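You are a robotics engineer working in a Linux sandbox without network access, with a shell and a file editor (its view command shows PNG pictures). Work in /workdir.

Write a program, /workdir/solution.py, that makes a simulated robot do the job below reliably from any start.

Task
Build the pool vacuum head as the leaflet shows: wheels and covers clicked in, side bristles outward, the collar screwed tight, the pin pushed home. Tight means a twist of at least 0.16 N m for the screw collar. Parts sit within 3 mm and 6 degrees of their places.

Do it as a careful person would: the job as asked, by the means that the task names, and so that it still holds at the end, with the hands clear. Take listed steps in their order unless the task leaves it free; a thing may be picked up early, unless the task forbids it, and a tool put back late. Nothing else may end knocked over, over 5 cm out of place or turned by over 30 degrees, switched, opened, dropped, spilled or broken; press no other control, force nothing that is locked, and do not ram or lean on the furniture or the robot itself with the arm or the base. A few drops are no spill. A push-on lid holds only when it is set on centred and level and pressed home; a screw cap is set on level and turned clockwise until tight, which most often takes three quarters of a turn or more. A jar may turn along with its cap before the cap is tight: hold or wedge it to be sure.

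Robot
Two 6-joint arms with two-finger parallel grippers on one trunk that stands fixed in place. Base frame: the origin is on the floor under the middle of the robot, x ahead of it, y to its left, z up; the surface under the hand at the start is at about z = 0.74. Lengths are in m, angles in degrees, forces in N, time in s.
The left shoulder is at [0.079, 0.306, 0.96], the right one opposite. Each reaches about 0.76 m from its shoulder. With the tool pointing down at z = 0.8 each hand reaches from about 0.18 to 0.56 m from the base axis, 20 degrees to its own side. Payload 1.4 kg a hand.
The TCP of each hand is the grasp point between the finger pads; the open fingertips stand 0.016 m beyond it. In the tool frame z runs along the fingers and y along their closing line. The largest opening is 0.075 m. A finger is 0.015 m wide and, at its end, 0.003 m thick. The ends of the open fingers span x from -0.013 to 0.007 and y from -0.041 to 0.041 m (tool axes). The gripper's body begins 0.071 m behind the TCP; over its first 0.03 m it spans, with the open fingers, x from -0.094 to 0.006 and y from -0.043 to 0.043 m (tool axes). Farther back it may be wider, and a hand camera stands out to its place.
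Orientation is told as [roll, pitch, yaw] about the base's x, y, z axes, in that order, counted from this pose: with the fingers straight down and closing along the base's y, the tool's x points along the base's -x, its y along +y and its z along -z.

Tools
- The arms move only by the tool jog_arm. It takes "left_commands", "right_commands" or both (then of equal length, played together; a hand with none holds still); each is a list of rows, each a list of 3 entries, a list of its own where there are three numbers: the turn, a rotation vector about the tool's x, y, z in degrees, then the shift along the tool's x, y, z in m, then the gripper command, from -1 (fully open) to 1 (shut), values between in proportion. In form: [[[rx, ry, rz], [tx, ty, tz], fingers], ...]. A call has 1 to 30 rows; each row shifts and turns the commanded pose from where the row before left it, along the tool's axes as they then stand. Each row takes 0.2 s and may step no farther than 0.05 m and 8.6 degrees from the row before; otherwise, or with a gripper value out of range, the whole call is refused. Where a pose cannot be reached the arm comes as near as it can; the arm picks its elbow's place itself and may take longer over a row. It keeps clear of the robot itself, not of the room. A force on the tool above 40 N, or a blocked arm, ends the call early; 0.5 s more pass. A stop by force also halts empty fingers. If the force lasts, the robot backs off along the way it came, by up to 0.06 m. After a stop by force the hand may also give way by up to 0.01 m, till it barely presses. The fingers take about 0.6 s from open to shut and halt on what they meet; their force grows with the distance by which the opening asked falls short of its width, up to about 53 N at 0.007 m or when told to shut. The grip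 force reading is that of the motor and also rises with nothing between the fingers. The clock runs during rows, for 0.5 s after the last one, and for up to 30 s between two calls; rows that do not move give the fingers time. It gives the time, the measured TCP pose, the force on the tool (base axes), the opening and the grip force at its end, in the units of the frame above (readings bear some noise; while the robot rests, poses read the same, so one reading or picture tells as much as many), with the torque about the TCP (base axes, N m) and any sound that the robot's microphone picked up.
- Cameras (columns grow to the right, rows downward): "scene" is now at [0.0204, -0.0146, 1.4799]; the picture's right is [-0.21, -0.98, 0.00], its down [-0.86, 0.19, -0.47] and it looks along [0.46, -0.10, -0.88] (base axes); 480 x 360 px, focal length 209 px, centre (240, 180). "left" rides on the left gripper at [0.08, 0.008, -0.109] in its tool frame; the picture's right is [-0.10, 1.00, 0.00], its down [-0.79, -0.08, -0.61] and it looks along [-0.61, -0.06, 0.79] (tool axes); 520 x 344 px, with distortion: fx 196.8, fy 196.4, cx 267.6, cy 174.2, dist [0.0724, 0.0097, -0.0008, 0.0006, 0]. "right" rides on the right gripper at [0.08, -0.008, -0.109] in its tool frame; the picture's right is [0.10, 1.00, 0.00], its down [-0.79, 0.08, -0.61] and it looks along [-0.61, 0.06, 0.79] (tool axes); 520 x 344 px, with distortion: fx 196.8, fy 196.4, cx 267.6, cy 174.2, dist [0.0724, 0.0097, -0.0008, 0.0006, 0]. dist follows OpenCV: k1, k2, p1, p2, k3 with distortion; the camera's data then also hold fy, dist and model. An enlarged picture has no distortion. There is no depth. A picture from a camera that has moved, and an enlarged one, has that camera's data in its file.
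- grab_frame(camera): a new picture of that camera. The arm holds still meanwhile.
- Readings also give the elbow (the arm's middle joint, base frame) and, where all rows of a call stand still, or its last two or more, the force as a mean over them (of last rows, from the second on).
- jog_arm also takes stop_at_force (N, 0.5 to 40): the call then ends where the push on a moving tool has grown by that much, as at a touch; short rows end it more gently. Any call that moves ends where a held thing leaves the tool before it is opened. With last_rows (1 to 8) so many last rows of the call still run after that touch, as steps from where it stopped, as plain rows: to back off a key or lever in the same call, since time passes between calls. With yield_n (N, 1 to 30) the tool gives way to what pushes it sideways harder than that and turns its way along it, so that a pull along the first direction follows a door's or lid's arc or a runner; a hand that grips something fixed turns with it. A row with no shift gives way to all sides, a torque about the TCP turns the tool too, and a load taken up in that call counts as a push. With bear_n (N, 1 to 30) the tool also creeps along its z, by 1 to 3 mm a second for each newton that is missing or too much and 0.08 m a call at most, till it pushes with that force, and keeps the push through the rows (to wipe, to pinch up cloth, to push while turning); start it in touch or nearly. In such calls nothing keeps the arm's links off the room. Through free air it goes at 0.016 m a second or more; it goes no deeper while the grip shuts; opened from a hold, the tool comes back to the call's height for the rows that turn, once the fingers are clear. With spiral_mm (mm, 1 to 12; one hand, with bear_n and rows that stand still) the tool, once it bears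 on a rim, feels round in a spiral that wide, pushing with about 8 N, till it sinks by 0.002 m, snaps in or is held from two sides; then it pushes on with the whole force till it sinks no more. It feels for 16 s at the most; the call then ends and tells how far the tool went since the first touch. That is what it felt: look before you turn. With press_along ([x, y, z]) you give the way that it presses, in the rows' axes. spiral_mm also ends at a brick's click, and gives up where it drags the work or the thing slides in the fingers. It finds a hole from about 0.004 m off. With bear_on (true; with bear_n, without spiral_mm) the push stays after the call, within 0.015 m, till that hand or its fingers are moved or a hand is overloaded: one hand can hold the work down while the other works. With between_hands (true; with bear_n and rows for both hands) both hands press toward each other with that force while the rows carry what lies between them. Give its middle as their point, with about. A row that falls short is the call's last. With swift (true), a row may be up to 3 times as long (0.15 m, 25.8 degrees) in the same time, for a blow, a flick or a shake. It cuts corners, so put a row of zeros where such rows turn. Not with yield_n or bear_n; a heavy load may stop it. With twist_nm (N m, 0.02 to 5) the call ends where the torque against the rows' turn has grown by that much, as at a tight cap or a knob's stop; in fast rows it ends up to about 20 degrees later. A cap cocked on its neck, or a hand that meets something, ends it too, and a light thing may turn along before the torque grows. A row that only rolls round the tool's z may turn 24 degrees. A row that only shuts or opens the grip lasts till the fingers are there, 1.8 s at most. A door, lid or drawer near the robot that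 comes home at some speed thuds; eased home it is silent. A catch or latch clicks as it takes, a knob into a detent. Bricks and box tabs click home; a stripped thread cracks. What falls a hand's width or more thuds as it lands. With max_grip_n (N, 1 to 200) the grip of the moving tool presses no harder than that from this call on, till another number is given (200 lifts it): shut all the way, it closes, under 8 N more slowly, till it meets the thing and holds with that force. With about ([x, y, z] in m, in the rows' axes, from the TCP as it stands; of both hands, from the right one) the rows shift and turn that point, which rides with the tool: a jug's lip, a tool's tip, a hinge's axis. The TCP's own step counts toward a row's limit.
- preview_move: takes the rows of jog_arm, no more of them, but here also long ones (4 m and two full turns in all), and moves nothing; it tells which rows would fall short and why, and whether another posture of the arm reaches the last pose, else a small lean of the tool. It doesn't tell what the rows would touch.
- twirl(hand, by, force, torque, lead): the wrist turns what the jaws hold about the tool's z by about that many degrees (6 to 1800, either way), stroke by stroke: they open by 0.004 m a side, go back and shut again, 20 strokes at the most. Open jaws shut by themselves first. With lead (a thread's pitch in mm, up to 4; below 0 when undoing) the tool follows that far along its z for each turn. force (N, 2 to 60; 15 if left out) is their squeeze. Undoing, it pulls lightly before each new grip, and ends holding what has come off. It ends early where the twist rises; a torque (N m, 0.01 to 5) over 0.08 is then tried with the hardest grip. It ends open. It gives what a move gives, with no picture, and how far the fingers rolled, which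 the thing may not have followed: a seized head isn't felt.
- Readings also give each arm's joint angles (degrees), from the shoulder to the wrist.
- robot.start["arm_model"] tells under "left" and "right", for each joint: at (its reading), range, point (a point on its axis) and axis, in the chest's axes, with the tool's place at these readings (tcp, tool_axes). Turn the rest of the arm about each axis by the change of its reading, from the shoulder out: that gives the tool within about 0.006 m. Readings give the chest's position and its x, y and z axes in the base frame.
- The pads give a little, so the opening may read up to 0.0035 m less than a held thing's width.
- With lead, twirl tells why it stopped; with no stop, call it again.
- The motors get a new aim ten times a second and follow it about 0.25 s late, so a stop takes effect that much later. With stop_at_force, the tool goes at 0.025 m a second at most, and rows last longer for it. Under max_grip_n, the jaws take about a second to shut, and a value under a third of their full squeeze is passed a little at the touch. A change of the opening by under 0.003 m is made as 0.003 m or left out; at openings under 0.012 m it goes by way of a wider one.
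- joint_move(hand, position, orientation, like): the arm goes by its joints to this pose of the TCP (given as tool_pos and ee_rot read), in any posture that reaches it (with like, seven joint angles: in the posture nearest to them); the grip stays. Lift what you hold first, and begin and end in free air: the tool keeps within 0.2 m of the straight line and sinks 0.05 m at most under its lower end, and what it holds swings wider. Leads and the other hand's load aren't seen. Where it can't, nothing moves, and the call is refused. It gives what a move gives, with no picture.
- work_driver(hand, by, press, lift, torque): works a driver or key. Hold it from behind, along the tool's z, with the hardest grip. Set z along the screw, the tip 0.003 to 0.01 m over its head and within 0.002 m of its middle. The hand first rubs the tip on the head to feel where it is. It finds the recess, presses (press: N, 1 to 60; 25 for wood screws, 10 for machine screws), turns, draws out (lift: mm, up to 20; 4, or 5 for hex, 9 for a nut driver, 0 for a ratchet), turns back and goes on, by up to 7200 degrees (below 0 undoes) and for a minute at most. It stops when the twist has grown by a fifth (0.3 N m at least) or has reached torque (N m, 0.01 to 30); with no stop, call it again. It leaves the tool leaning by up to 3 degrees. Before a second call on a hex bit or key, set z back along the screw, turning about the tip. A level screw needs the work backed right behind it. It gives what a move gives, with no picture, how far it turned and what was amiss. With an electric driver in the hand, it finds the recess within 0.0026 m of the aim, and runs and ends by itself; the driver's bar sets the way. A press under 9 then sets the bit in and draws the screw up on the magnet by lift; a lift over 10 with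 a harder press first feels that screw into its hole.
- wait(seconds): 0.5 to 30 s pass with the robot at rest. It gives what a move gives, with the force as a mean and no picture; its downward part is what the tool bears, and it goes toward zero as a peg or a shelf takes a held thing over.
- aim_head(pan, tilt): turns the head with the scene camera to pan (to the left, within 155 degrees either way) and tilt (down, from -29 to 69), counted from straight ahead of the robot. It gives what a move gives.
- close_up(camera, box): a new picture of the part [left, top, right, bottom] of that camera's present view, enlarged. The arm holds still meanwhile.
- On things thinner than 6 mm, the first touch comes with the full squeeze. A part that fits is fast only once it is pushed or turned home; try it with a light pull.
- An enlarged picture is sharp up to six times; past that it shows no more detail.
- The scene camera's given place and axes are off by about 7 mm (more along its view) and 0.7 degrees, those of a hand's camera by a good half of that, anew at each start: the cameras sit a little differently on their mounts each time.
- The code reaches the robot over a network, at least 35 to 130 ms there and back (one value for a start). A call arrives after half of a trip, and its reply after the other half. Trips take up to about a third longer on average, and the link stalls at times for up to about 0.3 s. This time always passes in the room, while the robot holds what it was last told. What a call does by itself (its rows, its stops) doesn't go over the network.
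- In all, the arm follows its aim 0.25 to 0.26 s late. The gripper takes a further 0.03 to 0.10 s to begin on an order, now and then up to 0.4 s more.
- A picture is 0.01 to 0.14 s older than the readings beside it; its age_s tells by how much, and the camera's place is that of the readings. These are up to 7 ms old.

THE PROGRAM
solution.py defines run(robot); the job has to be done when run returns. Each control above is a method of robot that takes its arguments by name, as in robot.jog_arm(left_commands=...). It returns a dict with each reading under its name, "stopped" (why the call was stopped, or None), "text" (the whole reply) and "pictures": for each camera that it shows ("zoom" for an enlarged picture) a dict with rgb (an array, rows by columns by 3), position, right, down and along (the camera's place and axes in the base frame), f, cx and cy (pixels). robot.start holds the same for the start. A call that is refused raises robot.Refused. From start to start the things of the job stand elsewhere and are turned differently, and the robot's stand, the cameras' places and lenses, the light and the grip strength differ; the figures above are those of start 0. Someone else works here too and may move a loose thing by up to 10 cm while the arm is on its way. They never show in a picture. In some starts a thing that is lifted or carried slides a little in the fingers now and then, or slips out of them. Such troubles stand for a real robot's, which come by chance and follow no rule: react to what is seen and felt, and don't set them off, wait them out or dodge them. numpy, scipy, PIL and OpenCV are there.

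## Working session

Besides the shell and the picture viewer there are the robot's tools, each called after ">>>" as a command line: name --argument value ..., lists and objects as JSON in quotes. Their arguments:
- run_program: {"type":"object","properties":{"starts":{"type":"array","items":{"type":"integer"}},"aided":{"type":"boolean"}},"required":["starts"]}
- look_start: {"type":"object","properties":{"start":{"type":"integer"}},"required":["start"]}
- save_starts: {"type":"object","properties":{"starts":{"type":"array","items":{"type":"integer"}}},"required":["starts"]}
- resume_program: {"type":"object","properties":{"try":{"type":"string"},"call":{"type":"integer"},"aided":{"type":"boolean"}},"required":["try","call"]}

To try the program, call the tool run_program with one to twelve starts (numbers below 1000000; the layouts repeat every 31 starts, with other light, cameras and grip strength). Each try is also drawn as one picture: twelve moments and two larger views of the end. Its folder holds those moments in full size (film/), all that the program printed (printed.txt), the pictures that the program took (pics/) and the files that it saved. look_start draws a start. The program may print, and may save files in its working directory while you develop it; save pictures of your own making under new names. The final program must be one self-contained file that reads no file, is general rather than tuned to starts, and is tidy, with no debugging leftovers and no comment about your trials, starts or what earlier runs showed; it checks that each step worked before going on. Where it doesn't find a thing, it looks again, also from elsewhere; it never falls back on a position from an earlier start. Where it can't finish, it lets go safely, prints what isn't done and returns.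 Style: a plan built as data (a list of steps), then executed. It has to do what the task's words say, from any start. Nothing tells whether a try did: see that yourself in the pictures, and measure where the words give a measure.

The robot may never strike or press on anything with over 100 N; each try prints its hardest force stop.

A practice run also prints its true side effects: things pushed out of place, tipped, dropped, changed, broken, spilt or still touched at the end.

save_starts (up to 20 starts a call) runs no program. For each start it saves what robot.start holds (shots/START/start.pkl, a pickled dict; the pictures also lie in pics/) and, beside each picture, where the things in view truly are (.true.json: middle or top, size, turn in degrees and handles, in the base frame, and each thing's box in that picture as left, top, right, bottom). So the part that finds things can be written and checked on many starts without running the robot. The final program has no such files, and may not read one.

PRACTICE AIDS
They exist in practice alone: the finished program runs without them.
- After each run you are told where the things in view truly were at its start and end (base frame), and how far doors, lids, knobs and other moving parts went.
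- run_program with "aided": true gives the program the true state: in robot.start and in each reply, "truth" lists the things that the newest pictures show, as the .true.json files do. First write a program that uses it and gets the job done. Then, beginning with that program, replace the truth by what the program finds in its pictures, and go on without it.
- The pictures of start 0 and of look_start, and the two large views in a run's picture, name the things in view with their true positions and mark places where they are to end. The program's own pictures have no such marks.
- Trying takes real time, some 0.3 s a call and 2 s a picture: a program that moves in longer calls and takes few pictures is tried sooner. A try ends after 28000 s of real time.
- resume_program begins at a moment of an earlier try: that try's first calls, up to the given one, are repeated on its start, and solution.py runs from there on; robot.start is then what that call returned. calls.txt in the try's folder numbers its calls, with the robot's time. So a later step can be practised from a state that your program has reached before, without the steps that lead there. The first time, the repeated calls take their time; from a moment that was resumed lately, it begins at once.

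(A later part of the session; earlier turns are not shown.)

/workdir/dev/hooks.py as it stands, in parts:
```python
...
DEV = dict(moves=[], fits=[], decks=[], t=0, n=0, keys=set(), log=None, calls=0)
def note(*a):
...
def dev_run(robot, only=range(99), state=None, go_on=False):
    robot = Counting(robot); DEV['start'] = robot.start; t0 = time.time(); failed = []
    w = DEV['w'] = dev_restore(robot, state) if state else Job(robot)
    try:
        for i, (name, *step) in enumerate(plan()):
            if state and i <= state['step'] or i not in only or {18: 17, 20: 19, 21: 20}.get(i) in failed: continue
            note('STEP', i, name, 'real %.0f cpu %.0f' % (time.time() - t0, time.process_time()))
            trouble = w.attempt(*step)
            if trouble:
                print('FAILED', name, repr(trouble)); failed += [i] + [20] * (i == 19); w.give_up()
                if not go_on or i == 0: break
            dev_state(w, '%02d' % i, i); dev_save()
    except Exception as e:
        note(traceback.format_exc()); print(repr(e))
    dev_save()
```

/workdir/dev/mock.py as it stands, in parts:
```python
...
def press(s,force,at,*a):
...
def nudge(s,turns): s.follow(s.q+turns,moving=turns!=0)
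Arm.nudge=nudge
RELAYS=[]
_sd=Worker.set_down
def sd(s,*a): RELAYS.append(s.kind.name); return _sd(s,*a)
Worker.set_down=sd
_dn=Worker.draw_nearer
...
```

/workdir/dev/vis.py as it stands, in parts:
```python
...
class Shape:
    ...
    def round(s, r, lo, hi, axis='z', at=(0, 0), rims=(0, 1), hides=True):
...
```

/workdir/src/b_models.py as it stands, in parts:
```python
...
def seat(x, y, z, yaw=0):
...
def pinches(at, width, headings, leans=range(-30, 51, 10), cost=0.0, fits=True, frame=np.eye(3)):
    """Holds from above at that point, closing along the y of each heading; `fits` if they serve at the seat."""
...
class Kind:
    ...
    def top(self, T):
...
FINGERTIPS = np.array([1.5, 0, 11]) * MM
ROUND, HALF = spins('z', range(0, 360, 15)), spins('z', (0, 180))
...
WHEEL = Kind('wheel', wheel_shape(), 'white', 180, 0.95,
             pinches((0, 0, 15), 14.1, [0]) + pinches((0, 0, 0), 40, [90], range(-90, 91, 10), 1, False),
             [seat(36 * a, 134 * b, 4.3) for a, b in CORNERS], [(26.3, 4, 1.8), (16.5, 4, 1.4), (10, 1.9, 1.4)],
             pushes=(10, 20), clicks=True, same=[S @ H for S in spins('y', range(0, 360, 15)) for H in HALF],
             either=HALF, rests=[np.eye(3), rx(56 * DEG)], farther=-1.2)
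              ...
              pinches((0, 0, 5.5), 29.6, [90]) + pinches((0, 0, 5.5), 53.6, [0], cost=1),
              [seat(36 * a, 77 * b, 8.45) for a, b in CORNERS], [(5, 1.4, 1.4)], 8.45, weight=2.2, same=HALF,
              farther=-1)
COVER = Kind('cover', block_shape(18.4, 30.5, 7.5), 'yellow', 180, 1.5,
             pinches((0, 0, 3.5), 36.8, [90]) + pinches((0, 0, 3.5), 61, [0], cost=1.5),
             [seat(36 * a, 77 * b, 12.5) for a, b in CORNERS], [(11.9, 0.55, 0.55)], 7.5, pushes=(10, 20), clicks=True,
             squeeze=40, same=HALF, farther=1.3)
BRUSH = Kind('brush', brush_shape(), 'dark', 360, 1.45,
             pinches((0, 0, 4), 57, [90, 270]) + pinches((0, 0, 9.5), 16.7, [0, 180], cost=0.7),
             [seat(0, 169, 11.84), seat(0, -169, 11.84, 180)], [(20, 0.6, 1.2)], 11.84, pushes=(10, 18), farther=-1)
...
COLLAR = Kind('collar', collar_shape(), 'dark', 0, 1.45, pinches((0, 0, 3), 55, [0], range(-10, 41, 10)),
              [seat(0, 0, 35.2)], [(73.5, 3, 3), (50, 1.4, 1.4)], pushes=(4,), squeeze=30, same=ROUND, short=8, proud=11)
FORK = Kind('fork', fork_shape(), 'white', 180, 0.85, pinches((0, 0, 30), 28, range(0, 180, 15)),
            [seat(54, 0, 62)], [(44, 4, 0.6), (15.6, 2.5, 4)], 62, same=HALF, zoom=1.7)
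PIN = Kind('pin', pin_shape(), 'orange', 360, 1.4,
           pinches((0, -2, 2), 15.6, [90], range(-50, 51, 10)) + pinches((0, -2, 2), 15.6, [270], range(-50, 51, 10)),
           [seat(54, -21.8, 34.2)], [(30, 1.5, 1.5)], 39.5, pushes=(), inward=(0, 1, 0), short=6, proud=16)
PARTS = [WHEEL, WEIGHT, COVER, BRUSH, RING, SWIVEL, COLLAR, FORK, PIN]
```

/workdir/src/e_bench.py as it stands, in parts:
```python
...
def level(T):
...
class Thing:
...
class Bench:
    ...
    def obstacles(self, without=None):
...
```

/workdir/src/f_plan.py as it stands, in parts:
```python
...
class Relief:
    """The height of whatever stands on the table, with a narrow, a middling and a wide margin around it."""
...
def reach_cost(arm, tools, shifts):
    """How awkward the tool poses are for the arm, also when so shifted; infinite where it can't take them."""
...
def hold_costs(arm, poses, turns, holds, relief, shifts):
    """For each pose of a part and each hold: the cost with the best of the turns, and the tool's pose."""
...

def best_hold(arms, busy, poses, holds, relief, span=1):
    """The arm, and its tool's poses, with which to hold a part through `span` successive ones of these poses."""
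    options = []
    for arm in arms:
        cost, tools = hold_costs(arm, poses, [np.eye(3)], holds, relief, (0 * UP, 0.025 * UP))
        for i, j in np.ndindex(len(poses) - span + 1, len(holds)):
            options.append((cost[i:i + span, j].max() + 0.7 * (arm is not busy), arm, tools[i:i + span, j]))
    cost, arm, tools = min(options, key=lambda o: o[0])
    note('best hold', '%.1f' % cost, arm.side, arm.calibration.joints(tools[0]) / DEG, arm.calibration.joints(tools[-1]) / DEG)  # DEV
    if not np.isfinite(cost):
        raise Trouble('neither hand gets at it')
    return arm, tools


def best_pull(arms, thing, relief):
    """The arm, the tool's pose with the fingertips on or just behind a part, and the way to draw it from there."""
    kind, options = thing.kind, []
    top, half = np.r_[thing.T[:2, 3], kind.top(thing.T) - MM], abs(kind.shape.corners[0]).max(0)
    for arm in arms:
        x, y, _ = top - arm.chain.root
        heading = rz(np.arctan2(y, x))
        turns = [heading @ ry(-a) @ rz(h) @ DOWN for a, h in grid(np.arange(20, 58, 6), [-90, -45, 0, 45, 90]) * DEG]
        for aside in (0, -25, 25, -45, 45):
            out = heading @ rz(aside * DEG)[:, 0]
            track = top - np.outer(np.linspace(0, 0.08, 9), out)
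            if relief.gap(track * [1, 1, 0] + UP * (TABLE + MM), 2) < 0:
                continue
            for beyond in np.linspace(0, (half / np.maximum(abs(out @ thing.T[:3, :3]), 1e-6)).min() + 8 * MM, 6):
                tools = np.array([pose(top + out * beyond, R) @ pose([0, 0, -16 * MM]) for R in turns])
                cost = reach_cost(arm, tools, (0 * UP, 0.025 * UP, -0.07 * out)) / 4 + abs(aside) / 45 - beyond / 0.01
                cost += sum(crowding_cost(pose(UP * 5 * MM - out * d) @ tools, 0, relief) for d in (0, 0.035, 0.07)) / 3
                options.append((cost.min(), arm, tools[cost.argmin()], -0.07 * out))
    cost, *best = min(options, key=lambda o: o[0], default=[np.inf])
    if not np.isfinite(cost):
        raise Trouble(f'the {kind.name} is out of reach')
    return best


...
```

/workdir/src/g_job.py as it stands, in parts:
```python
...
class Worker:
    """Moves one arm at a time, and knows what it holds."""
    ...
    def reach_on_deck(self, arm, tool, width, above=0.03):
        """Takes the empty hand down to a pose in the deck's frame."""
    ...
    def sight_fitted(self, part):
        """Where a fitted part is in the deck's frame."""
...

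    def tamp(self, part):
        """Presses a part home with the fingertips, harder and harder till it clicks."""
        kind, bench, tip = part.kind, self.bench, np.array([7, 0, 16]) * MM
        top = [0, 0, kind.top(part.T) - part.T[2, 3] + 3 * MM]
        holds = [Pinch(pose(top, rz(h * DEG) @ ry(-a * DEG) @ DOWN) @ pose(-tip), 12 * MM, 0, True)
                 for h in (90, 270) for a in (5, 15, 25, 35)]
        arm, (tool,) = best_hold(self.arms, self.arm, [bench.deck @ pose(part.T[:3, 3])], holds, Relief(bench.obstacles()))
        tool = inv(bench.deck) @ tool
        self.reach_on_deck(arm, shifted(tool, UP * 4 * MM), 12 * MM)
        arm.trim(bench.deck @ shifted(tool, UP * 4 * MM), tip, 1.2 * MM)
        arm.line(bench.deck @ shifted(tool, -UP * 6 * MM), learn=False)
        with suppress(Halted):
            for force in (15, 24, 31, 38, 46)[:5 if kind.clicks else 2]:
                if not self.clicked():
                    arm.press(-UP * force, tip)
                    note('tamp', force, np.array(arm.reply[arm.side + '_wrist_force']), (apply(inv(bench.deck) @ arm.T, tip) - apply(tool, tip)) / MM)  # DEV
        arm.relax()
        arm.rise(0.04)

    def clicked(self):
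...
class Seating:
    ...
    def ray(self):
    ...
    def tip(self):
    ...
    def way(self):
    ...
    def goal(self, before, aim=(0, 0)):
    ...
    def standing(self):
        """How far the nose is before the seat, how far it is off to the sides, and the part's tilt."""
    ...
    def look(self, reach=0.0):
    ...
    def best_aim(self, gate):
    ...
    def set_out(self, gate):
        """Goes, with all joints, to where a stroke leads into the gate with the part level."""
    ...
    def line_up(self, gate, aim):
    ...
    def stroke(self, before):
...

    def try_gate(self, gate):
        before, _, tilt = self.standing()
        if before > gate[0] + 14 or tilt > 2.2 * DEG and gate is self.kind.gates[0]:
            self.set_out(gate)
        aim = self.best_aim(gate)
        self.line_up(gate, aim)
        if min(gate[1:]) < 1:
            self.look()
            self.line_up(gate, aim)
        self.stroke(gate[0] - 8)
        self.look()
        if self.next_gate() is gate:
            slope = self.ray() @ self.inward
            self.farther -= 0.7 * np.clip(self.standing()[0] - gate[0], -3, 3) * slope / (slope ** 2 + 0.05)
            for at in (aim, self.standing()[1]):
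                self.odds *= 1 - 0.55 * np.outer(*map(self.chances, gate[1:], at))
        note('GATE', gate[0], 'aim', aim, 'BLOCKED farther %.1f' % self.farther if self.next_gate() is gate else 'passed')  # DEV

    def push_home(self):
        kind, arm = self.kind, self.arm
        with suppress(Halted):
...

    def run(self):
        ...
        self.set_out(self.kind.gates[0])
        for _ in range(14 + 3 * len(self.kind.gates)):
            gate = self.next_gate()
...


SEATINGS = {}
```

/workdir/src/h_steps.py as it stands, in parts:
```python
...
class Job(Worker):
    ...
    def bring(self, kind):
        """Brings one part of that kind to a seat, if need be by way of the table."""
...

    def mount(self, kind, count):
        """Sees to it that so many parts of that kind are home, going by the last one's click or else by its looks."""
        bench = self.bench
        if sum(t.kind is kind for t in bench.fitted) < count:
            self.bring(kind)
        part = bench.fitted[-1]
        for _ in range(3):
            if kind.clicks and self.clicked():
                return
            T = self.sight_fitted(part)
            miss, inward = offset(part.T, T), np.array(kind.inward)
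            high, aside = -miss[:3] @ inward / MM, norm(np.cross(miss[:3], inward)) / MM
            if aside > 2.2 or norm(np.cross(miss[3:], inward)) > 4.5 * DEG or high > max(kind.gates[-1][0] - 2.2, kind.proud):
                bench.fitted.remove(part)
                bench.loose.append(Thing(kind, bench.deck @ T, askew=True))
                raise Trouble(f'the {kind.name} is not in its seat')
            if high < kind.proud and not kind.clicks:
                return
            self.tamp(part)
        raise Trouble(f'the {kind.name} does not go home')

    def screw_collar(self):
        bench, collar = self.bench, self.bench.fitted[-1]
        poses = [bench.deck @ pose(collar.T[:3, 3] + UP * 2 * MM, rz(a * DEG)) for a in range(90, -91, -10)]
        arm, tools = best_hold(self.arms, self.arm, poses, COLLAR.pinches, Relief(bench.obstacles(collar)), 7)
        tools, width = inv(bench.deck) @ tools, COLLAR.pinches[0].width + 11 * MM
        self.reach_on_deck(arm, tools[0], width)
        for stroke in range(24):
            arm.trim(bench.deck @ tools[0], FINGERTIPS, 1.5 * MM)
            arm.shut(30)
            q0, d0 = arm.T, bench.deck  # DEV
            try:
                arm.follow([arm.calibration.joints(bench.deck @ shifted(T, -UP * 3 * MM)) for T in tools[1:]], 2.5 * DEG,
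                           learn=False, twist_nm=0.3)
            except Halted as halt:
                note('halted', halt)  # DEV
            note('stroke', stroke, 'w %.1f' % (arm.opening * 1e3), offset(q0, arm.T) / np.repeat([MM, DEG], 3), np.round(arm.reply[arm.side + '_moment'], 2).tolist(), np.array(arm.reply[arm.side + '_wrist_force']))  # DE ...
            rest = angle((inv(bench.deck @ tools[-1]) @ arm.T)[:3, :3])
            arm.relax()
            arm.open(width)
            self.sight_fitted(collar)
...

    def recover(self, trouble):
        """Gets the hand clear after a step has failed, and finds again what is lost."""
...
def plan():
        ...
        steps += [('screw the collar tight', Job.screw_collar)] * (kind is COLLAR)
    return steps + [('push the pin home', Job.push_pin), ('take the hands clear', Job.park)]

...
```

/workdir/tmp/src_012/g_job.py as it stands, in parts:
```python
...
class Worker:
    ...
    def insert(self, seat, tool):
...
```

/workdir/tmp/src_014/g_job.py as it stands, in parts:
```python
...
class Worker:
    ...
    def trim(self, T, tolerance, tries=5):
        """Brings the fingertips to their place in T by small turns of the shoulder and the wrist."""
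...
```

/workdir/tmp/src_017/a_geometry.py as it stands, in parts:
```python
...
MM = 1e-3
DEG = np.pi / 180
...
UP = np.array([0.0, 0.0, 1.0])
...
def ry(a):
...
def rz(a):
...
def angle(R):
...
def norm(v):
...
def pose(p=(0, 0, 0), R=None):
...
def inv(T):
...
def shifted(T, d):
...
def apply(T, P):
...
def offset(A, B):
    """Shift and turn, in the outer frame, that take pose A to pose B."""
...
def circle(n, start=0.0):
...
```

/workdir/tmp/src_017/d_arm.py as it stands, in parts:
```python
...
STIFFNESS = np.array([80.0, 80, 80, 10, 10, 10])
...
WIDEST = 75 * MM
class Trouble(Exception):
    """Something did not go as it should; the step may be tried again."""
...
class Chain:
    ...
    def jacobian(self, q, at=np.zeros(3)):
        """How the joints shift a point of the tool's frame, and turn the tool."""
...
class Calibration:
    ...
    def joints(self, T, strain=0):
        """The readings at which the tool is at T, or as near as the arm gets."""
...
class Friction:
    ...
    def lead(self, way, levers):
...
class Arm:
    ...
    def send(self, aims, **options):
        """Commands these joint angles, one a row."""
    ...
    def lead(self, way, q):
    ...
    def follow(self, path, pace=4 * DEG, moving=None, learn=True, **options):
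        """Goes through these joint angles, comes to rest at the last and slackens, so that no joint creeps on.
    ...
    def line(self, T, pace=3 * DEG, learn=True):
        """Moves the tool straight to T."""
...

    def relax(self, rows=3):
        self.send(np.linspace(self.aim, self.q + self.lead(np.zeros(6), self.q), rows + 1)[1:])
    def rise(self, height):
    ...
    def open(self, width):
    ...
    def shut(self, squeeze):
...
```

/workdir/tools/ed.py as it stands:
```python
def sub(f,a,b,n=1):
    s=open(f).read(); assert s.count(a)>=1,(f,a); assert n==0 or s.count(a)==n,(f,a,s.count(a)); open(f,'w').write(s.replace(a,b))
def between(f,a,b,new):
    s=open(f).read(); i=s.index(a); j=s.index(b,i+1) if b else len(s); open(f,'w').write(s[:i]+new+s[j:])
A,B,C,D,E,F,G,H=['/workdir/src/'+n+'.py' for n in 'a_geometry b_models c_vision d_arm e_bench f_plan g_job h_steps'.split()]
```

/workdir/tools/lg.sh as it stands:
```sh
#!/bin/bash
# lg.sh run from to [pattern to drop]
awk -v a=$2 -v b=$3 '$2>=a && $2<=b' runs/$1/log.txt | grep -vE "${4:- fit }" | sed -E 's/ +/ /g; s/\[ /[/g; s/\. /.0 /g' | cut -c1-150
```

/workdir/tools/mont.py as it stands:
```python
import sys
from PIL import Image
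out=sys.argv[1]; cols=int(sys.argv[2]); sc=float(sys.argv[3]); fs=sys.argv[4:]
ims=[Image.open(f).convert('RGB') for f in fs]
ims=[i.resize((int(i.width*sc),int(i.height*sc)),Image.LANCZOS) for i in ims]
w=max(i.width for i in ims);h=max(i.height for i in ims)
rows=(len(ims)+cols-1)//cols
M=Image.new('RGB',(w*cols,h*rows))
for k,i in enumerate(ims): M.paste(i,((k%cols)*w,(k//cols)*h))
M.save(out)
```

```bash
cd /workdir && for f in runs/01[2-7]_start*/log.txt; do awk -v f=$f '/ take /{n++; k=$4} / grip /{tg=$2; gf=$NF} /STOPPED.*left the tool/{print f, "lift",n,k,"t",$2,"since grip",$2-tg, "force",gf} END{printf "   %s lifts %d\n", f, n > "/dev/stderr"}' $f; done 2>tmp/lifts.txt; awk '{s+=$3; printf "%s:%s ", substr($1,6,11), $3} END{print s}' tmp/lifts.txt; grep -h -A12 "STEP 21" runs/017_start{31,33,44}/log.txt | grep -v "  fit" | cut -c1-130
```

```text
runs/014_start34/log.txt lift 7 weight t 676 since grip 9 force 53.9
runs/014_start34/log.txt lift 13 weight t 1024 since grip 6 force 54.0
runs/017_start31/log.txt lift 4 weight t 424 since grip 5 force 53.1
runs/017_start35/log.txt lift 8 collar t 741 since grip 12 force 27.8
runs/017_start42/log.txt lift 4 weight t 470 since grip 2 force 50.2
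runs/017_start49/log.txt lift 6 weight t 576 since grip 3 force 47.1
012_start31:3 012_start33:1 012_start40:10 012_start49:2 013_start31:2 013_start33:2 013_start34:1 013_start35:2 013_start40:1 013_start49:1 014_start31:8 014_start33:7 014_start34:23 014_start35:3 014_start40:18 014_start49:26 015_start31:0 015_start33:0 015_start34:0 015_start40:0 016_start32:0 016_start36:0 016_start39:0 016_start42:0 016_start44:0 016_start46:0 016_start48:0 016_start50:0 017_start31:15 017_start32:10 017_start33:11 017_start35:12 017_start37:13 017_start38:16 017_start40:18 017_start42:18 017_start44:14 017_start49:23 260
1674  2564 STEP 21 push the pin home real 5571 cpu 174
1676  2564 SEATED pin 0.56 0.61 [ 0.5 -6.  -0.3 -1.2 -0.7  1.8] [ 0.5 -5.4 -0.7] 
1684  2582 trim 0 [ 0.  -0.6  0.  -0.4  0.8  0.1]
1698  2606 trim 11 [ 0.   9.1  0.   2.2 -0.6  0.2]
1698  2606 squeeze at [ 5.2  2.1  9.2 -0.4 -1.2  0.1] [-4.9 -2.8  6.4]
1699  2613 squeeze 6 w 54.0 6.9
1700  2614 squeeze 12 w 54.0 10.3
1701  2616 squeeze 20 w 53.8 20.1
1702  2618 squeeze 30 w 53.6 30.9
1703  2619 squeeze 50 w 53.2 51.9
1707  2623 SEATED pin 0.43 0.51 [-0.1 -0.9 -0.1  0.6 -0.4  0.5] [-1.5 -0.4  0.6] 
--
 776  1164 STEP 21 push the pin home real 2723 cpu 92
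 778  1164 SEATED pin 0.61 0.63 [-0.  -9.6  0.  -0.2  0.6  0.1] [-0.1 -9.5  3.2] 
 786  1179 trim 0 [ 0.  -0.6  0.  -0.8  0.6 -0.3]
 800  1203 trim 11 [ 0.   8.1  0.   1.8 -0.5  1.5]
 800  1203 squeeze at [ 3.5  1.6  8.3 -1.4 -0.9  1.2] [-3.2 -2.5  5.8]
 801  1209 squeeze 6 w 54.2 8.4
 802  1211 squeeze 12 w 54.2 8.1
 803  1212 squeeze 20 w 54.0 16.4
 804  1214 squeeze 30 w 53.6 28.9
 805  1215 squeeze 50 w 53.3 46.5
 809  1219 SEATED pin 0.33 0.55 [ 0.2 -0.4 -2.   2.1  1.9  1.6] [ 0.2 -0.4 -2. ] 
--
1319  2172 STEP 21 push the pin home real 5071 cpu 131
1321  2172 SEATED pin 0.56 0.62 [  0.4 -12.2  -0.3  -2.    0.7  -0.4] [ 0.3 -9.7 -1.9] 
1330  2190 trim 1 [ 0.   0.5  0.   0.9 -0.5  0.1]
1344  2212 trim 11 [0.  8.6 0.  2.  0.1 0.6]
1344  2212 squeeze at [ 3.2  2.9  8.7 -1.1 -0.9  0.5] [0.4 0.4 0.9]
1345  2219 squeeze 6 w 54.0 6.3
1346  2220 squeeze 12 w 54.0 10.2
1347  2222 squeeze 20 w 53.6 19.9
1348  2224 squeeze 30 w 53.6 31.1
1349  2225 squeeze 50 w 53.2 52.0
1353  2229 SEATED pin 0.34 0.66 [ 0.6 -0.5 -1.7  1.9  7.8  2.3] [ 0.6 -0.5 -1.7] 
```

```bash
cd /workdir && for f in runs/01[4-7]_start*/log.txt; do awk -v f=$f '/ take /{n++; k=$4; first=1} / grip /{tg=$2} / held /&&!/ fit /{ gsub(/[\[\]]/," "); m=0; for(i=5;i<=7;i++){v=$i<0?-$i:$i; if(v>m)m=v}; r=0; for(i=8;i<=10;i++){v=$i<0?-$i:$i; if(v>r)r=v}; if((m>2.8||r>4) && $2-tg<25) print substr(f,6,11), "lift",n,k,"+"$2-tg"s", $4,"|",$5,$6,$7,"|",$8,$9,$10}' $f; done | head -70
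```

```text
014_start34 lift 7 weight +9s {'stopped | in row 16 | (left hand)': 'the
014_start34 lift 7 weight +9s stopped | in row 16 | (left hand): the
014_start34 lift 7 weight +10s Halted('stopped | in row 16 | (left hand): the
014_start34 lift 11 weight +14s 0.54 | 3.1 -0. 2.5 | -0.4 1.3 -0.4
014_start34 lift 13 weight +6s stopped | in row 16 | (left hand): the
014_start34 lift 13 weight +7s Halted('stopped | in row 16 | (left hand): the
014_start34 lift 22 brush +12s 0.46 | -0.3 -0.1 -1. | -0.2 -8.8 -0.2
014_start40 lift 12 weight +6s 0.65 | -0. -0.1 0.6 | 0.3 4.7 0.5
014_start49 lift 17 brush +15s 0.44 | -0.1 0.1 0. | 0. -5. 0.3
014_start49 lift 18 brush +3s 0.51 | -0.1 0.1 -2.1 | -0.4 -7.8 0.1
014_start49 lift 19 brush +2s 0.53 | 0.8 0.1 -2.1 | -0.1 -8. -0.1
014_start49 lift 20 brush +3s 0.53 | 0.5 0.1 -1.9 | -0.3 -8.1 0.6
014_start49 lift 21 brush +3s 0.53 | 0.6 0.1 -2.1 | -0.4 -7.6 -0.1
014_start49 lift 22 brush +2s 0.53 | 0.6 0.2 -2. | -0.1 -8.2 0.
014_start49 lift 23 brush +2s 0.52 | 0.5 0.1 -1.9 | -0.4 -7.7 0.5
014_start49 lift 24 brush +2s 0.51 | 1.1 0.1 -2.1 | 0. -8. 0.
014_start49 lift 25 brush +2s 0.51 | 0.4 0.1 -2. | 0.1 -8. 0.3
014_start49 lift 26 brush +2s 0.56 | 0.4 0. -1.9 | -0.5 -7.6 -0.3
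017_start31 lift 4 weight +5s {'stopped | in row 10 | (left hand)': 'the
017_start31 lift 4 weight +5s stopped | in row 10 | (left hand): the
017_start31 lift 4 weight +6s Halted('stopped | in row 10 | (left hand): the
017_start31 lift 10 fork +6s 0.50 | 1.3 -0.1 -3.1 | -0.5 -0.5 -0.5
017_start31 lift 12 pin +16s 0.40 | -6.9 0.1 5.7 | 0. -23.6 0.1
017_start31 lift 13 pin +23s 0.42 | -6.7 -0. 5.4 | 0. -23.9 -0.
017_start35 lift 1 weight +19s 0.59 | -0. -0.2 -0.5 | 0.4 4.3 -0.2
017_start35 lift 4 weight +9s 0.69 | 0.9 0.1 5.8 | -0.1 -3.2 -0.1
017_start35 lift 8 collar +12s {'stopped | in row 16 | (right hand)': 'the
017_start35 lift 8 collar +12s stopped | in row 16 | (right hand): the
017_start35 lift 8 collar +12s Halted('stopped | in row 16 | (right hand): the
017_start37 lift 3 weight +2s 0.58 | 0.1 0.2 -0.3 | -0.3 -4.1 0.4
017_start37 lift 5 ring +10s 0.64 | 0.7 -0. 3.8 | -0.1 0.2 0.
017_start37 lift 11 pin +17s 0.58 | -0.4 0.2 -3.4 | 0.4 -1.2 0.1
017_start38 lift 13 brush +3s 0.74 | 0.4 0. -0.5 | -0.1 -9.7 -0.3
017_start40 lift 4 weight +2s 0.71 | 1.3 -0.1 -3.1 | 0.3 2.8 0.7
017_start40 lift 16 brush +13s 0.56 | 0.8 0.1 -0.7 | 0.9 -8.8 0.6
017_start42 lift 4 weight +2s {'stopped | in row 7 | (left hand)': 'the
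017_start42 lift 4 weight +2s stopped | in row 7 | (left hand): the
017_start42 lift 4 weight +3s Halted('stopped | in row 7 | (left hand): the
017_start42 lift 8 weight +7s 0.69 | 0.1 0. 0.2 | -0.2 4.4 -0.1
017_start42 lift 17 brush +8s 0.44 | 0.8 -0.1 -0.7 | 0.3 4.1 0.4
017_start42 lift 17 brush +24s 0.35 | -0.5 0. 0.2 | 0.6 -4.9 0.6
017_start49 lift 6 weight +3s {'stopped | in row 7 | (left hand)': 'the
017_start49 lift 6 weight +3s stopped | in row 7 | (left hand): the
017_start49 lift 6 weight +3s Halted('stopped | in row 7 | (left hand): the
017_start49 lift 16 brush +14s 0.50 | 0.6 0.1 2.4 | 0.1 4.8 -0.3
017_start49 lift 17 brush +18s 0.43 | 0.1 0. -0. | -0.9 -4.1 -0.
```

```bash
cd /workdir && tools/lg.sh 017_start35 720 900 "calib" | head -50; tools/lg.sh 017_start31 415 475 "calib" | head -30;  tools/lg.sh 017_start42 465 520 "calib" | head -30; tools/lg.sh 017_start49 570 630 "calib" | head -20; ls runs/017_start35/pics | tail -5; ls runs/017_start35/film
```

```text
 422 727 trim 11 [0.0 5.6 0.0 9.8 -1.6 0.3]
 423 729 grip 53.6 55.0 27.8
 425 731 fit 116 held collar 0.51 [632.8 -285.6 774.8]
 425 731 held 0.51 [1.1 -0.2 1.7 -0.2 0.3 -0.0 ] w 53.6
 425 731 place True [441.5 -42.8 813.2] q [25.6 47.3 78.3 48.6 76.3 85.1]
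 427 741 KEYS {'stopped in row 16 (right hand)': 'the held thing left the tool; the commanded pose is now the measured one'}
 427 741 STOPPED stopped in row 16 (right hand): the held thing left the tool; the commanded pose is now the measured one | time: 740.6 left_tool_pos:
 428 741 TROUBLE Halted('stopped in row 16 (right hand): the held thing left the tool; the commanded pose is now the measured one')
 445 779 sweep [0.6 -0.2 0.7] ['collar']
 450 792 sweep [0.6 -0.2 0.7] ['collar']
 455 801 sweep [0.6 -0.5 0.7] ['collar']
 458 805 sweep [0.4 -0.5 0.7] ['collar']
 461 810 sweep [0.4 -0.3 0.7] ['collar']
 465 820 sweep [0.6 -0.0 0.7] ['collar']
 470 836 sweep [0.6 0.2 0.7] ['collar']
 473 840 sweep [0.6 0.4 0.7] ['collar']
 476 846 sweep [0.4 0.4 0.7] ['collar']
 479 850 sweep [0.4 0.2 0.7] ['collar']
 482 855 sweep [0.3 -0.0 0.7] ['collar']
 482 855 TROUBLE Lost('no collar is in sight')
 500 894 sweep [0.6 -0.2 0.7] ['collar']
 231 417 trim 2 [0.0 1.0 0.0 -1.2 0.5 -0.3]
 232 419 grip 29.6 29.6 53.1
 234 421 fit 68 held weight 0.66 [547.2 380.6 777.2]
 234 421 held 0.66 [-0.1 -0.9 0.1 0.3 0.2 0.3] w 29.6
 234 421 place True [384.9 -58.2 781.6] q [50.6 56.2 66.0 46.1 83.2 -39.7]
 235 424 KEYS {'stopped in row 10 (left hand)': 'the held thing left the tool; the commanded pose is now the measured one'}
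 235 424 STOPPED stopped in row 10 (left hand): the held thing left the tool; the commanded pose is now the measured one | time: 424.4 left_tool_pos: 
 236 425 TROUBLE Halted('stopped in row 10 (left hand): the held thing left the tool; the commanded pose is now the measured one')
 250 437 choose [0.2] False
 254 464 fit 69 inspect weight [1.92, 0.44] [464.1 228.7 747.7]
 254 464 take weight left 0.2 at [464.1 228.7 747.7] w 0.0296 q [10.8 42.1 98.3 25.8 90.4 5.1]
 256 467 fit 70 inspect weight [1.93, 0.48] [464.3 228.8 746.9]
 258 469 fit 71 inspect weight [1.88, 0.46] [464.8 228.8 746.9]
 258 469 trim 0 [0.0 -0.6 0.0 -1.4 1.0 0.3]
 259 471 grip 29.6 29.6 53.5
 261 473 fit 72 held weight 0.66 [462.0 228.0 773.]
 261 473 held 0.66 [0.8 -1.0 -2.0 0.5 2.2 1.0 ] w 29.6
 261 473 place True [385.1 -58.3 778.5] q [50.1 55.4 68.4 43.4 81.6 -39.8]
 254 465 fit 77 inspect weight [1.62, 0.57] [541.5 414.3 748.2]
 255 466 trim 1 [0.0 0.3 0.0 0.1 0.2 0.1]
 256 468 grip 29.5 29.6 50.2
 257 470 KEYS {'stopped in row 7 (left hand)': 'the held thing left the tool; the commanded pose is now the measured one'}
 257 470 STOPPED stopped in row 7 (left hand): the held thing left the tool; the commanded pose is now the measured one | time: 470.4 left_tool_pos: [
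 258 471 TROUBLE Halted('stopped in row 7 (left hand): the held thing left the tool; the commanded pose is now the measured one')
 271 481 choose [2.0 inf 0.9] False
 275 505 fit 78 inspect weight [1.73, 0.5] [541.1 414.5 749.2]
 275 505 take weight left 0.9 at [541.1 414.5 749.2] w 0.0296 q [-11.8 63.3 57.4 52.1 105.8 49.9]
 277 508 fit 79 inspect weight [1.77, 0.55] [541.9 415.3 748.2]
 279 510 fit 80 inspect weight [1.55, 0.56] [541.5 415.0 747.9]
 280 512 trim 1 [0.0 -0.1 0.0 -0.0 0.7 0.0 ]
 281 513 grip 29.5 29.6 50.2
 283 515 fit 81 held weight 0.66 [540.2 415.5 772.5]
 283 515 held 0.66 [-1.0 -0.0 0.2 0.1 1.7 -0.1] w 29.5
 283 515 place True [408.8 -43.0 780.2] q [40.0 54.9 69.9 45.6 73.5 -47.9]
 338 571 trim 6 [0.0 0.0 0.0 -0.3 1.3 -0.3]
 339 573 grip 29.5 29.6 47.1
 340 576 KEYS {'stopped in row 7 (left hand)': 'the held thing left the tool; the commanded pose is now the measured one'}
 340 576 STOPPED stopped in row 7 (left hand): the held thing left the tool; the commanded pose is now the measured one | time: 575.7 left_tool_pos: [
 341 576 TROUBLE Halted('stopped in row 7 (left hand): the held thing left the tool; the commanded pose is now the measured one')
 354 587 choose [2.] False
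 358 612 fit 104 inspect weight [1.59, 0.49] [628.8 342.5 747.5]
 358 612 take weight left 1.9 at [628.8 342.5 747.5] w 0.0296 q [-3.7 71.3 41.3 46.0 93.3 0.5]
 360 616 fit 105 inspect weight [1.43, 0.45] [629.7 341.0 748.3]
 362 618 fit 106 inspect weight [1.4, 0.47] [629.3 340.5 747.9]
 364 621 trim 2 [0.0 0.8 0.0 -0.9 -1.4 0.2]
 365 624 grip 29.3 29.6 46.8
 367 626 fit 107 held weight 0.55 [627.7 341.8 769.7]
 367 626 held 0.55 [0.4 0.0 -0.3 0.6 2.2 0.5] w 29.3
 367 626 place True [415.5 117.6 783.0 ] q [25.0 34.8 105.4 28.7 70.2 -69.9]
996_zoom.png
997_zoom.json
997_zoom.png
999_zoom.json
999_zoom.png
00_0s.png
01_67s.png
02_155s.png
03_262s.png
04_412s.png
05_639s.png
06_914s.png
07_1124s.png
08_1384s.png
09_1703s.png
10_2205s.png
11_2677s.png
```

```bash
cd /workdir && python tools/mont.py tmp/m.png 2 1 runs/017_start35/film/05_639s.png runs/017_start35/film/06_914s.png && python -c "
from PIL import Image; print(Image.open('tmp/m.png').size)"; cat runs/017_start35/printed.txt | head; sed -n '420,446p' runs/017_start35/calls.txt | cut -c1-160
```

```text
(1280, 400)
FAILED fit the ring Trouble('there is no place within reach for it')
FAILED fit the collar Lost('no collar is in sight')
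FAILED fit the pin Lost('the pin is not in its seat')
420 723.8 s jog_arm
421 725.2 s jog_arm
422 726.6 s jog_arm
423 729.1 s jog_arm
424 731.3 s jog_arm
425 731.4 s close_up
426 735.8 s jog_arm
427 740.6 s jog_arm
428 741.4 s joint_move
429 742.8 s jog_arm
430 745.0 s jog_arm
431 751.6 s jog_arm
432 753.0 s jog_arm
433 754.1 s aim_head
434 754.1 s grab_frame
435 754.2 s close_up
436 754.3 s close_up
437 754.3 s close_up
438 754.4 s close_up
439 754.5 s close_up
440 754.7 s close_up
441 754.8 s close_up
442 754.9 s close_up
443 773.1 s joint_move
444 779.2 s jog_arm
445 779.2 s close_up
446 780.4 s joint_move
```

View /workdir/tmp/m.png

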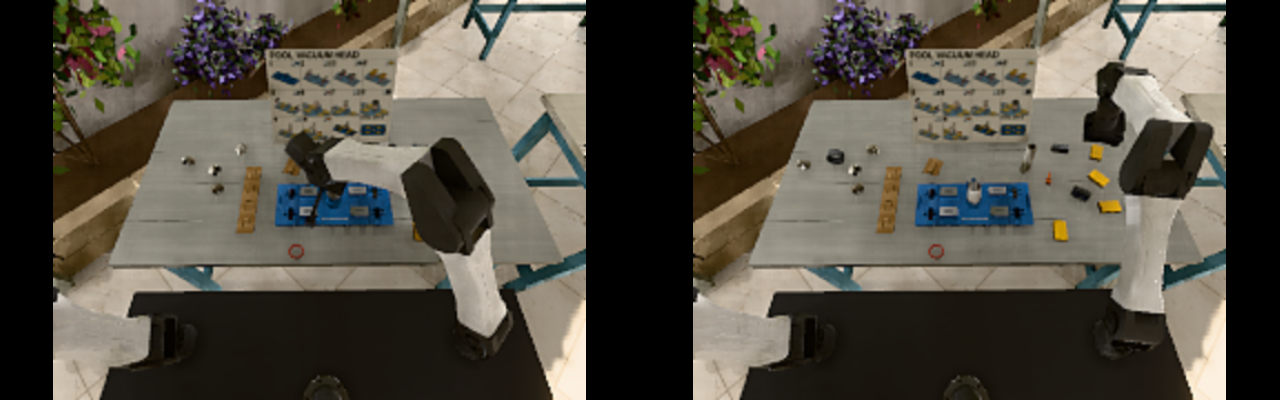

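```bash
cd /workdir/tools && cat > /tmp/e1.py <<'E'
from ed import *
# ---- seating
between(G,"    def try_gate(self, gate):","    def push_home(self):",'''    def insist(self):
        """A light push, under which a part that has landed on a lead-in slides on."""
        self.arm.press(self.way() * 3.5, self.tip(), self.way() * 3 * MM, 4)
        self.arm.relax(2)

    def try_gate(self, gate):
        before, _, tilt = self.standing()
        if before > gate[0] + 14 or tilt > 2.2 * DEG and gate is self.kind.gates[0]:
            self.set_out(gate)
        aim = self.best_aim(gate)
        self.line_up(gate, aim)
        if min(gate[1:]) < 1:
            self.look()
            self.line_up(gate, aim)
        self.stroke(gate[0] - 8)
        self.look()
        if self.next_gate() is gate:
            note('INSIST')  # DEV
            self.insist()
            self.look()
        if self.next_gate() is gate:
            self.missed(gate, aim)
        note('GATE', gate[0], 'aim', aim, 'BLOCKED farther %.1f' % self.farther if self.next_gate() is gate else 'passed')  # DEV

    def missed(self, gate, aim):
        """Learns from a part that rests on the rim of a gate: how far off that is, and where the opening is not."""
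        slope = self.ray() @ self.inward
        self.farther -= 0.5 * np.clip(self.standing()[0] - gate[0], -3, 3) * slope / (slope ** 2 + 0.05)
        for at in (aim, self.standing()[1]):
            self.odds *= 1 - 0.55 * np.outer(*map(self.chances, gate[1:], at))

''')
sub(G,"range(14 + 3 * len(self.kind.gates))","range(4 + 3 * len(self.kind.gates))")
between(G,"SEATINGS = {}",None,'''class ForkSeating(Seating):
    """The fork has next to no play between the guides at its foot. So it goes down tilted, with its lower edge well
    inside them, is pushed aside till that edge meets its guide, and is then set upright."""

    def __init__(self, worker, seat, tool):
        super().__init__(worker, seat, tool)
        edge = pose(seat[:3, 3] - np.array([10.8, 0, 62]) * MM)
        self.upright, self.nose = self.seated, apply(inv(self.seated), edge[:3, 3])
        self.seated = edge @ pose([2.5 * MM, 0, 0], ry(-5 * DEG)) @ inv(edge) @ self.seated

    def next_gate(self):
        return next((gate for gate in self.kind.gates if self.standing()[0] > gate[0] - 3.2), None)

    def try_gate(self, gate):
        if gate is self.kind.gates[0]:
            return super().try_gate(gate)
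        self.joints, deck = [1, 3], self.bench.deck[:3, :3]
        self.set_out(gate)
        self.line_up(gate, (0, 0))
        self.stroke(gate[0] - 5)
        self.look()  # DEV
        self.arm.press(deck @ [-2.5, 0, -1.5], self.tip(), rows=4)
        self.look()  # DEV
        self.arm.press(deck @ [-1.5, 0, -4], self.tip(), self.way() * 4 * MM, 4)
        self.arm.relax(2)
        self.look()
        note('GATE', gate[0], 'aim', 0, 'BLOCKED' if self.next_gate() is gate else 'passed')  # DEV

    def push_home(self):
        self.seated = self.upright
        super().push_home()


class PinSeating(Seating):
    """The pin goes in level. No single joint takes it far along its line, so that only brings its tip to the hole."""

    def slide(self, before):
        with suppress(Halted):
            self.arm.line(self.goal(before), 1.5 * DEG, learn=False)

    def stir(self):
        self.arm.stir(self.way() * 2.5, self.across @ self.bench.deck[:3, :3].T * 2, self.tip())
        self.arm.relax(2)

    def back_out(self):
        self.arm.line(shifted(self.arm.T, self.way() * (self.standing()[0] - 40) * MM), 2 * DEG, learn=False)
        self.look()

    def try_gate(self, gate):
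        aim = self.best_aim(gate)
        self.line_up(gate, aim)
        self.look()
        self.line_up(gate, aim)
        self.stroke(gate[0] - 2)
        self.slide(8)
        self.look()
        if self.next_gate():
            self.stir()
            self.slide(8)
            self.look()
        if self.next_gate():
            self.back_out()
            self.set_out(gate)
        note('GATE', gate[0], 'aim', aim, 'BLOCKED' if self.next_gate() else 'passed')  # DEV

    def next_gate(self):
        return self.kind.gates[0] if self.standing()[0] > 19 else None


SEATINGS = {FORK: ForkSeating, PIN: PinSeating}
''')
sub(D,"    def relax(self, rows=3):",'''    def stir(self, force, sideways, at):
        """Pushes with that force, while a second one circles round it and grows to the size of those two."""
        circling = np.tile(circle(7), (4, 1)) * np.linspace(0.4, 1, 28)[:, None]
        torques = (force + circling @ sideways) @ self.chain.jacobian(self.q, at)[:3]
        self.send(self.q + torques / STIFFNESS + self.lead(np.zeros(6), self.q))

    def resists(self, way):
        """Whether the last joint, turned that way, stays put under a twist of about 0.3 N m."""
        start, last = self.q, np.arange(6) == 5
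        self.send([start + self.lead(way * last, start) + way * last * a * DEG for a in (0.9, 1.8, 2.6, 2.6, 2.6)])
        note('resists', (self.q - start) / DEG, np.round(self.reply[self.side + '_moment'], 2).tolist())  # DEV
        return way * (self.q - start)[5] < 0.9 * DEG

    def relax(self, rows=3):''')
# ---- kinds
sub(B,'''pinches((0, -2, 2), 15.6, [90], range(-50, 51, 10)) + pinches((0, -2, 2), 15.6, [270], range(-50, 51, 10)),
           [seat(54, -21.8, 34.2)], [(30, 1.5, 1.5)], 39.5, pushes=(), inward=(0, 1, 0), short=6, proud=16)''',
'''pinches((0, -3, 2), 15.6, [90], (42, 46, 50)) + pinches((0, 0, 2), 15.6, [90, 270], fits=False),
           [seat(54, -21.8, 34.2)], [(30, 1.5, 1.5)], 39.5, pushes=(3,), inward=(0, 1, 0), proud=1.5)''')
sub(B,'''weight=2.2, same=HALF,
              farther=-1)''','''weight=2.2, same=HALF,
              farther=-1, proud=1.2)''')
# ---- steps
between(H,"    def mount(self, kind, count):","    def recover(self, trouble):",'''    def mount(self, kind, count):
        """Sees to it that so many parts of that kind are home, going by the last one's click or else by its looks."""
        bench = self.bench
        if sum(t.kind is kind for t in bench.fitted) < count:
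            self.bring(kind)
        part = bench.fitted[-1]
        finish = {WHEEL: self.tamp, COVER: self.tamp, BRUSH: self.tamp, PIN: self.squeeze_pin}.get(kind)
        for _ in range(3):
            if kind.clicks and self.clicked():
                return
            T = self.sight_fitted(part)
            miss, inward = offset(part.T, T), np.array(kind.inward)
            high, aside = -miss[:3] @ inward / MM, norm(np.cross(miss[:3], inward)) / MM
            askew = aside > 1.8 or norm(np.cross(miss[3:], inward)) > 5 * DEG
            if askew and kind is not PIN or high > (kind.gates[-1][0] - 2.2 if finish else kind.proud):
                bench.fitted.remove(part)
                bench.loose.append(Thing(kind, bench.deck @ T, askew=True))
                raise Trouble(f'the {kind.name} is not in its seat')
            if high < kind.proud and not kind.clicks:
                return
            finish(part, high)
        raise Trouble(f'the {kind.name} does not go home')

    def squeeze_pin(self, pin, out):
        """Squeezes the pin home, with one finger on its head and one behind the post that stops it."""
        bench = self.bench
        grip = pinches((55, -4.5 - out / 2, 42), 61, [0], [39])[0].tool
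        arm = min(self.arms, key=lambda a: reach_cost(a, (bench.deck @ grip)[None], [0 * UP])[0] + (a is not self.arm))
        self.reach_on_deck(arm, grip, WIDEST, 0.04)
        note('squeeze at', offset(grip, inv(bench.deck) @ arm.T) / np.repeat([MM, DEG], 3), np.array(arm.reply[arm.side + '_wrist_force']))  # DEV
        for force in (8, 30):
            arm.shut(force)
            note('squeeze', force, 'w %.1f' % (arm.opening * 1e3), arm.reply[arm.side + '_grasp_force'])  # DEV
        arm.open(WIDEST)
        arm.rise(0.04)

    def screw_collar(self):
        """Turns the collar clockwise, stroke by stroke, till it is down and resists."""
        bench, collar = self.bench, self.bench.fitted[-1]
        poses = [bench.deck @ pose(collar.T[:3, 3] + UP * 4 * MM, rz(a * DEG)) for a in range(120, -121, -10)]
        arm, tools = best_hold(self.arms, self.arm, poses, COLLAR.pinches, Relief(bench.obstacles(collar)), (11, 9, 7))
        tools, width = inv(bench.deck) @ tools, COLLAR.pinches[0].width + 12 * MM
        self.reach_on_deck(arm, tools[0], width)
        for _ in range(30):
            arm.trim(bench.deck @ tools[0], FINGERTIPS, 1.5 * MM)
            arm.shut(COLLAR.squeeze)
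            q0, d0 = arm.T, bench.deck  # DEV
            gripped, tight = abs(arm.opening - COLLAR.pinches[0].width) < 3 * MM, False
            path = [arm.calibration.joints(bench.deck @ shifted(T, -UP * 3 * MM)) for T in tools]
            try:
                arm.follow(path[1:], 2.5 * DEG, learn=False, twist_nm=0.35)
            except Halted:
                tight = gripped and any(arm.resists(np.sign(path[-1] - path[0])[5]) for _ in range(3))
            note('stroke', _, tight, 'w %.1f' % (arm.opening * 1e3), offset(q0, arm.T) / np.repeat([MM, DEG], 3), np.round(arm.reply[arm.side + '_moment'], 2).tolist(), np.array(arm.reply[arm.side + '_wrist_force']))  # DEV
            arm.relax(2)
            arm.open(width)
            reached = np.argmin([angle((inv(bench.deck @ T) @ arm.T)[:3, :3]) for T in tools])
            arm.follow([arm.calibration.joints(bench.deck @ T) for T in tools[max(0, reached - 1)::-1]])
            high = (self.sight_fitted(collar) - collar.T)[2, 3]
            note('deck moved', offset(d0, bench.deck) / np.repeat([MM, DEG], 3))  # DEV
            if tight and high < 2 * MM:
                return arm.rise(0.04)
        raise Trouble('the collar does not get tight')

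''')
sub(H,"return steps + [('push the pin home', Job.push_pin), ('take the hands clear', Job.park)]","return steps + [('take the hands clear', Job.park)]")
sub(G,'''    def tamp(self, part):''','''    def tamp(self, part, high):''')
sub(G,"top = [0, 0, kind.top(part.T) - part.T[2, 3] + 3 * MM]","top = [0, 0, kind.top(part.T) - part.T[2, 3] + high * MM]")
between(F,"def best_hold(","def best_pull(",'''def best_hold(arms, busy, poses, holds, relief, spans=(1,)):
    """The arm, and its tool's poses, with which to hold a part through a span of successive ones of these poses."""
    options = []
    for arm in arms:
        cost, tools = hold_costs(arm, poses, [np.eye(3)], holds, relief, (0 * UP, 0.025 * UP))
        options += [(cost[i:i + span, j].max() + 0.7 * (arm is not busy) - span / 2, arm, tools[i:i + span, j])
                    for span in spans for i, j in np.ndindex(len(poses) - span + 1, len(holds))]
    cost, arm, tools = min(options, key=lambda o: o[0])
    note('best hold', '%.1f' % cost, len(tools), arm.side, arm.calibration.joints(tools[0]) / DEG, arm.calibration.joints(tools[-1]) / DEG)  # DEV
    if not np.isfinite(cost):
        raise Trouble('neither hand gets at it')
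    return arm, tools


''')
E
python /tmp/e1.py && cd ../dev && grep -n "def sight_fitted" -A18 ../src/g_job.py | head -5; sed -i "s/{18: 17, 20: 19, 21: 20}/{18: 17, 20: 19}/" hooks.py; cat > /tmp/e2.py <<'E'
import sys; sys.path.insert(0,'/workdir/tools')
from ed import *
M='/workdir/dev/mock.py'
sub(M,"Arm.nudge=nudge","""Arm.nudge=nudge
Arm.resists=lambda s,w:True
Arm.stir=lambda *a:None
_sf=Worker.sight_fitted
Worker.sight_fitted=lambda s,p:(_sf(s,p),p.T)[1]""")
E
python /tmp/e2.py; export OMP_NUM_THREADS=1; (V=best\ hold,TROUBLE python mock.py 31 33 35 | grep -v "^fit\|^find\|^take\|^screw" &  python mock.py 32 34 37; wait)
```

```text
Traceback (most recent call last):
  File "/tmp/e1.py", line 1, in <module>
    from ed import *
ModuleNotFoundError: No module named 'ed'
sed: can't read hooks.py: No such file or directory
python3.13: can't open file '/workdir/tools/mock.py': [Errno 2] No such file or directory
python3.13: can't open file '/workdir/tools/mock.py': [Errno 2] No such file or directory
```

```bash
cd /workdir/tools && PYTHONPATH=. python /tmp/e1.py && cd ../dev && sed -i "s/{18: 17, 20: 19, 21: 20}/{18: 17, 20: 19}/" hooks.py; grep -c "Arm.resists" mock.py; export OMP_NUM_THREADS=1; (V=best\ hold,TROUBLE python mock.py 31 33 35 | grep -v "^fit\|^find\|^take\|^screw" &  python mock.py 32 34 37; wait)
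```

```text
1
32 missing []     TROUBLE Trouble('neither hand gets at it')
    TROUBLE Trouble('neither hand gets at it')
    TROUBLE Trouble('neither hand gets at it')
    TROUBLE Trouble('neither hand gets at it')
    TROUBLE Trouble('neither hand gets at it')
32 FAILED fit the wheel no. 1 Trouble('neither hand gets at it')
32 calls 69 time 240 cpu 4 relays
34 missing ['brush']     TROUBLE Trouble('neither hand gets at it')
    TROUBLE Trouble('neither hand gets at it')
    TROUBLE Trouble('neither hand gets at it')
    TROUBLE Trouble('neither hand gets at it')
    TROUBLE Trouble('neither hand gets at it')
34 FAILED fit the wheel no. 1 Trouble('neither hand gets at it')
34 calls 71 time 243 cpu 4 relays
37 missing []     TROUBLE Trouble('neither hand gets at it')
    TROUBLE Trouble('neither hand gets at it')
    TROUBLE Trouble('neither hand gets at it')
    TROUBLE Trouble('neither hand gets at it')
    TROUBLE Trouble('neither hand gets at it')
37 FAILED fit the wheel no. 1 Trouble('neither hand gets at it')
37 calls 65 time 232 cpu 5 relays
31 missing ['pin'] fit the wheel no. 1
   best hold inf 1 left [ 64.67  82.15  28.75  86.    92.09 116.  ] [ 64.67  82.15  28.75  86.    92.09 116.  ]
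   TROUBLE Trouble('neither hand gets at it')
   best hold inf 1 left [ 64.67  82.15  28.75  86.    92.09 116.  ] [ 64.67  82.15  28.75  86.    92.09 116.  ]
   TROUBLE Trouble('neither hand gets at it')
   best hold inf 1 left [ 64.67  82.15  28.75  86.    92.09 116.  ] [ 64.67  82.15  28.75  86.    92.09 116.  ]
   TROUBLE Trouble('neither hand gets at it')
   best hold inf 1 left [ 64.67  82.15  28.75  86.    92.09 116.  ] [ 64.67  82.15  28.75  86.    92.09 116.  ]
   TROUBLE Trouble('neither hand gets at it')
   best hold inf 1 left [ 64.67  82.15  28.75  86.    92.09 116.  ] [ 64.67  82.15  28.75  86.    92.09 116.  ]
   TROUBLE Trouble('neither hand gets at it')
31 FAILED fit the wheel no. 1 Trouble('neither hand gets at it')
31 calls 80 time 268 cpu 10 relays wheel
33 missing [] fit the wheel no. 1
   best hold inf 1 left [ 62.18  81.19  28.77  86.    92.29 116.  ] [ 62.18  81.19  28.77  86.    92.29 116.  ]
   TROUBLE Trouble('neither hand gets at it')
   best hold inf 1 left [ 62.18  81.19  28.77  86.    92.29 116.  ] [ 62.18  81.19  28.77  86.    92.29 116.  ]
   TROUBLE Trouble('neither hand gets at it')
   best hold inf 1 left [ 62.18  81.19  28.77  86.    92.29 116.  ] [ 62.18  81.19  28.77  86.    92.29 116.  ]
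   TROUBLE Trouble('neither hand gets at it')
   best hold inf 1 left [ 62.18  81.19  28.77  86.    92.29 116.  ] [ 62.18  81.19  28.77  86.    92.29 116.  ]
   TROUBLE Trouble('neither hand gets at it')
   best hold inf 1 left [ 62.18  81.19  28.77  86.    92.29 116.  ] [ 62.18  81.19  28.77  86.    92.29 116.  ]
   TROUBLE Trouble('neither hand gets at it')
33 FAILED fit the wheel no. 1 Trouble('neither hand gets at it')
33 calls 79 time 271 cpu 10 relays wheel
35 missing [] fit the wheel no. 1
   best hold inf 1 left [ 51.83  81.68  28.76  86.    93.05 116.  ] [ 51.83  81.68  28.76  86.    93.05 116.  ]
   TROUBLE Trouble('neither hand gets at it')
   best hold inf 1 left [ 51.83  81.68  28.76  86.    93.05 116.  ] [ 51.83  81.68  28.76  86.    93.05 116.  ]
   TROUBLE Trouble('neither hand gets at it')
   best hold inf 1 left [ 51.83  81.68  28.76  86.    93.05 116.  ] [ 51.83  81.68  28.76  86.    93.05 116.  ]
   TROUBLE Trouble('neither hand gets at it')
   best hold inf 1 left [ 51.83  81.68  28.76  86.    93.05 116.  ] [ 51.83  81.68  28.76  86.    93.05 116.  ]
   TROUBLE Trouble('neither hand gets at it')
   best hold inf 1 left [ 51.83  81.68  28.76  86.    93.05 116.  ] [ 51.83  81.68  28.76  86.    93.05 116.  ]
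   TROUBLE Trouble('neither hand gets at it')
35 FAILED fit the wheel no. 1 Trouble('neither hand gets at it')
35 calls 61 time 209 cpu 4 relays
```

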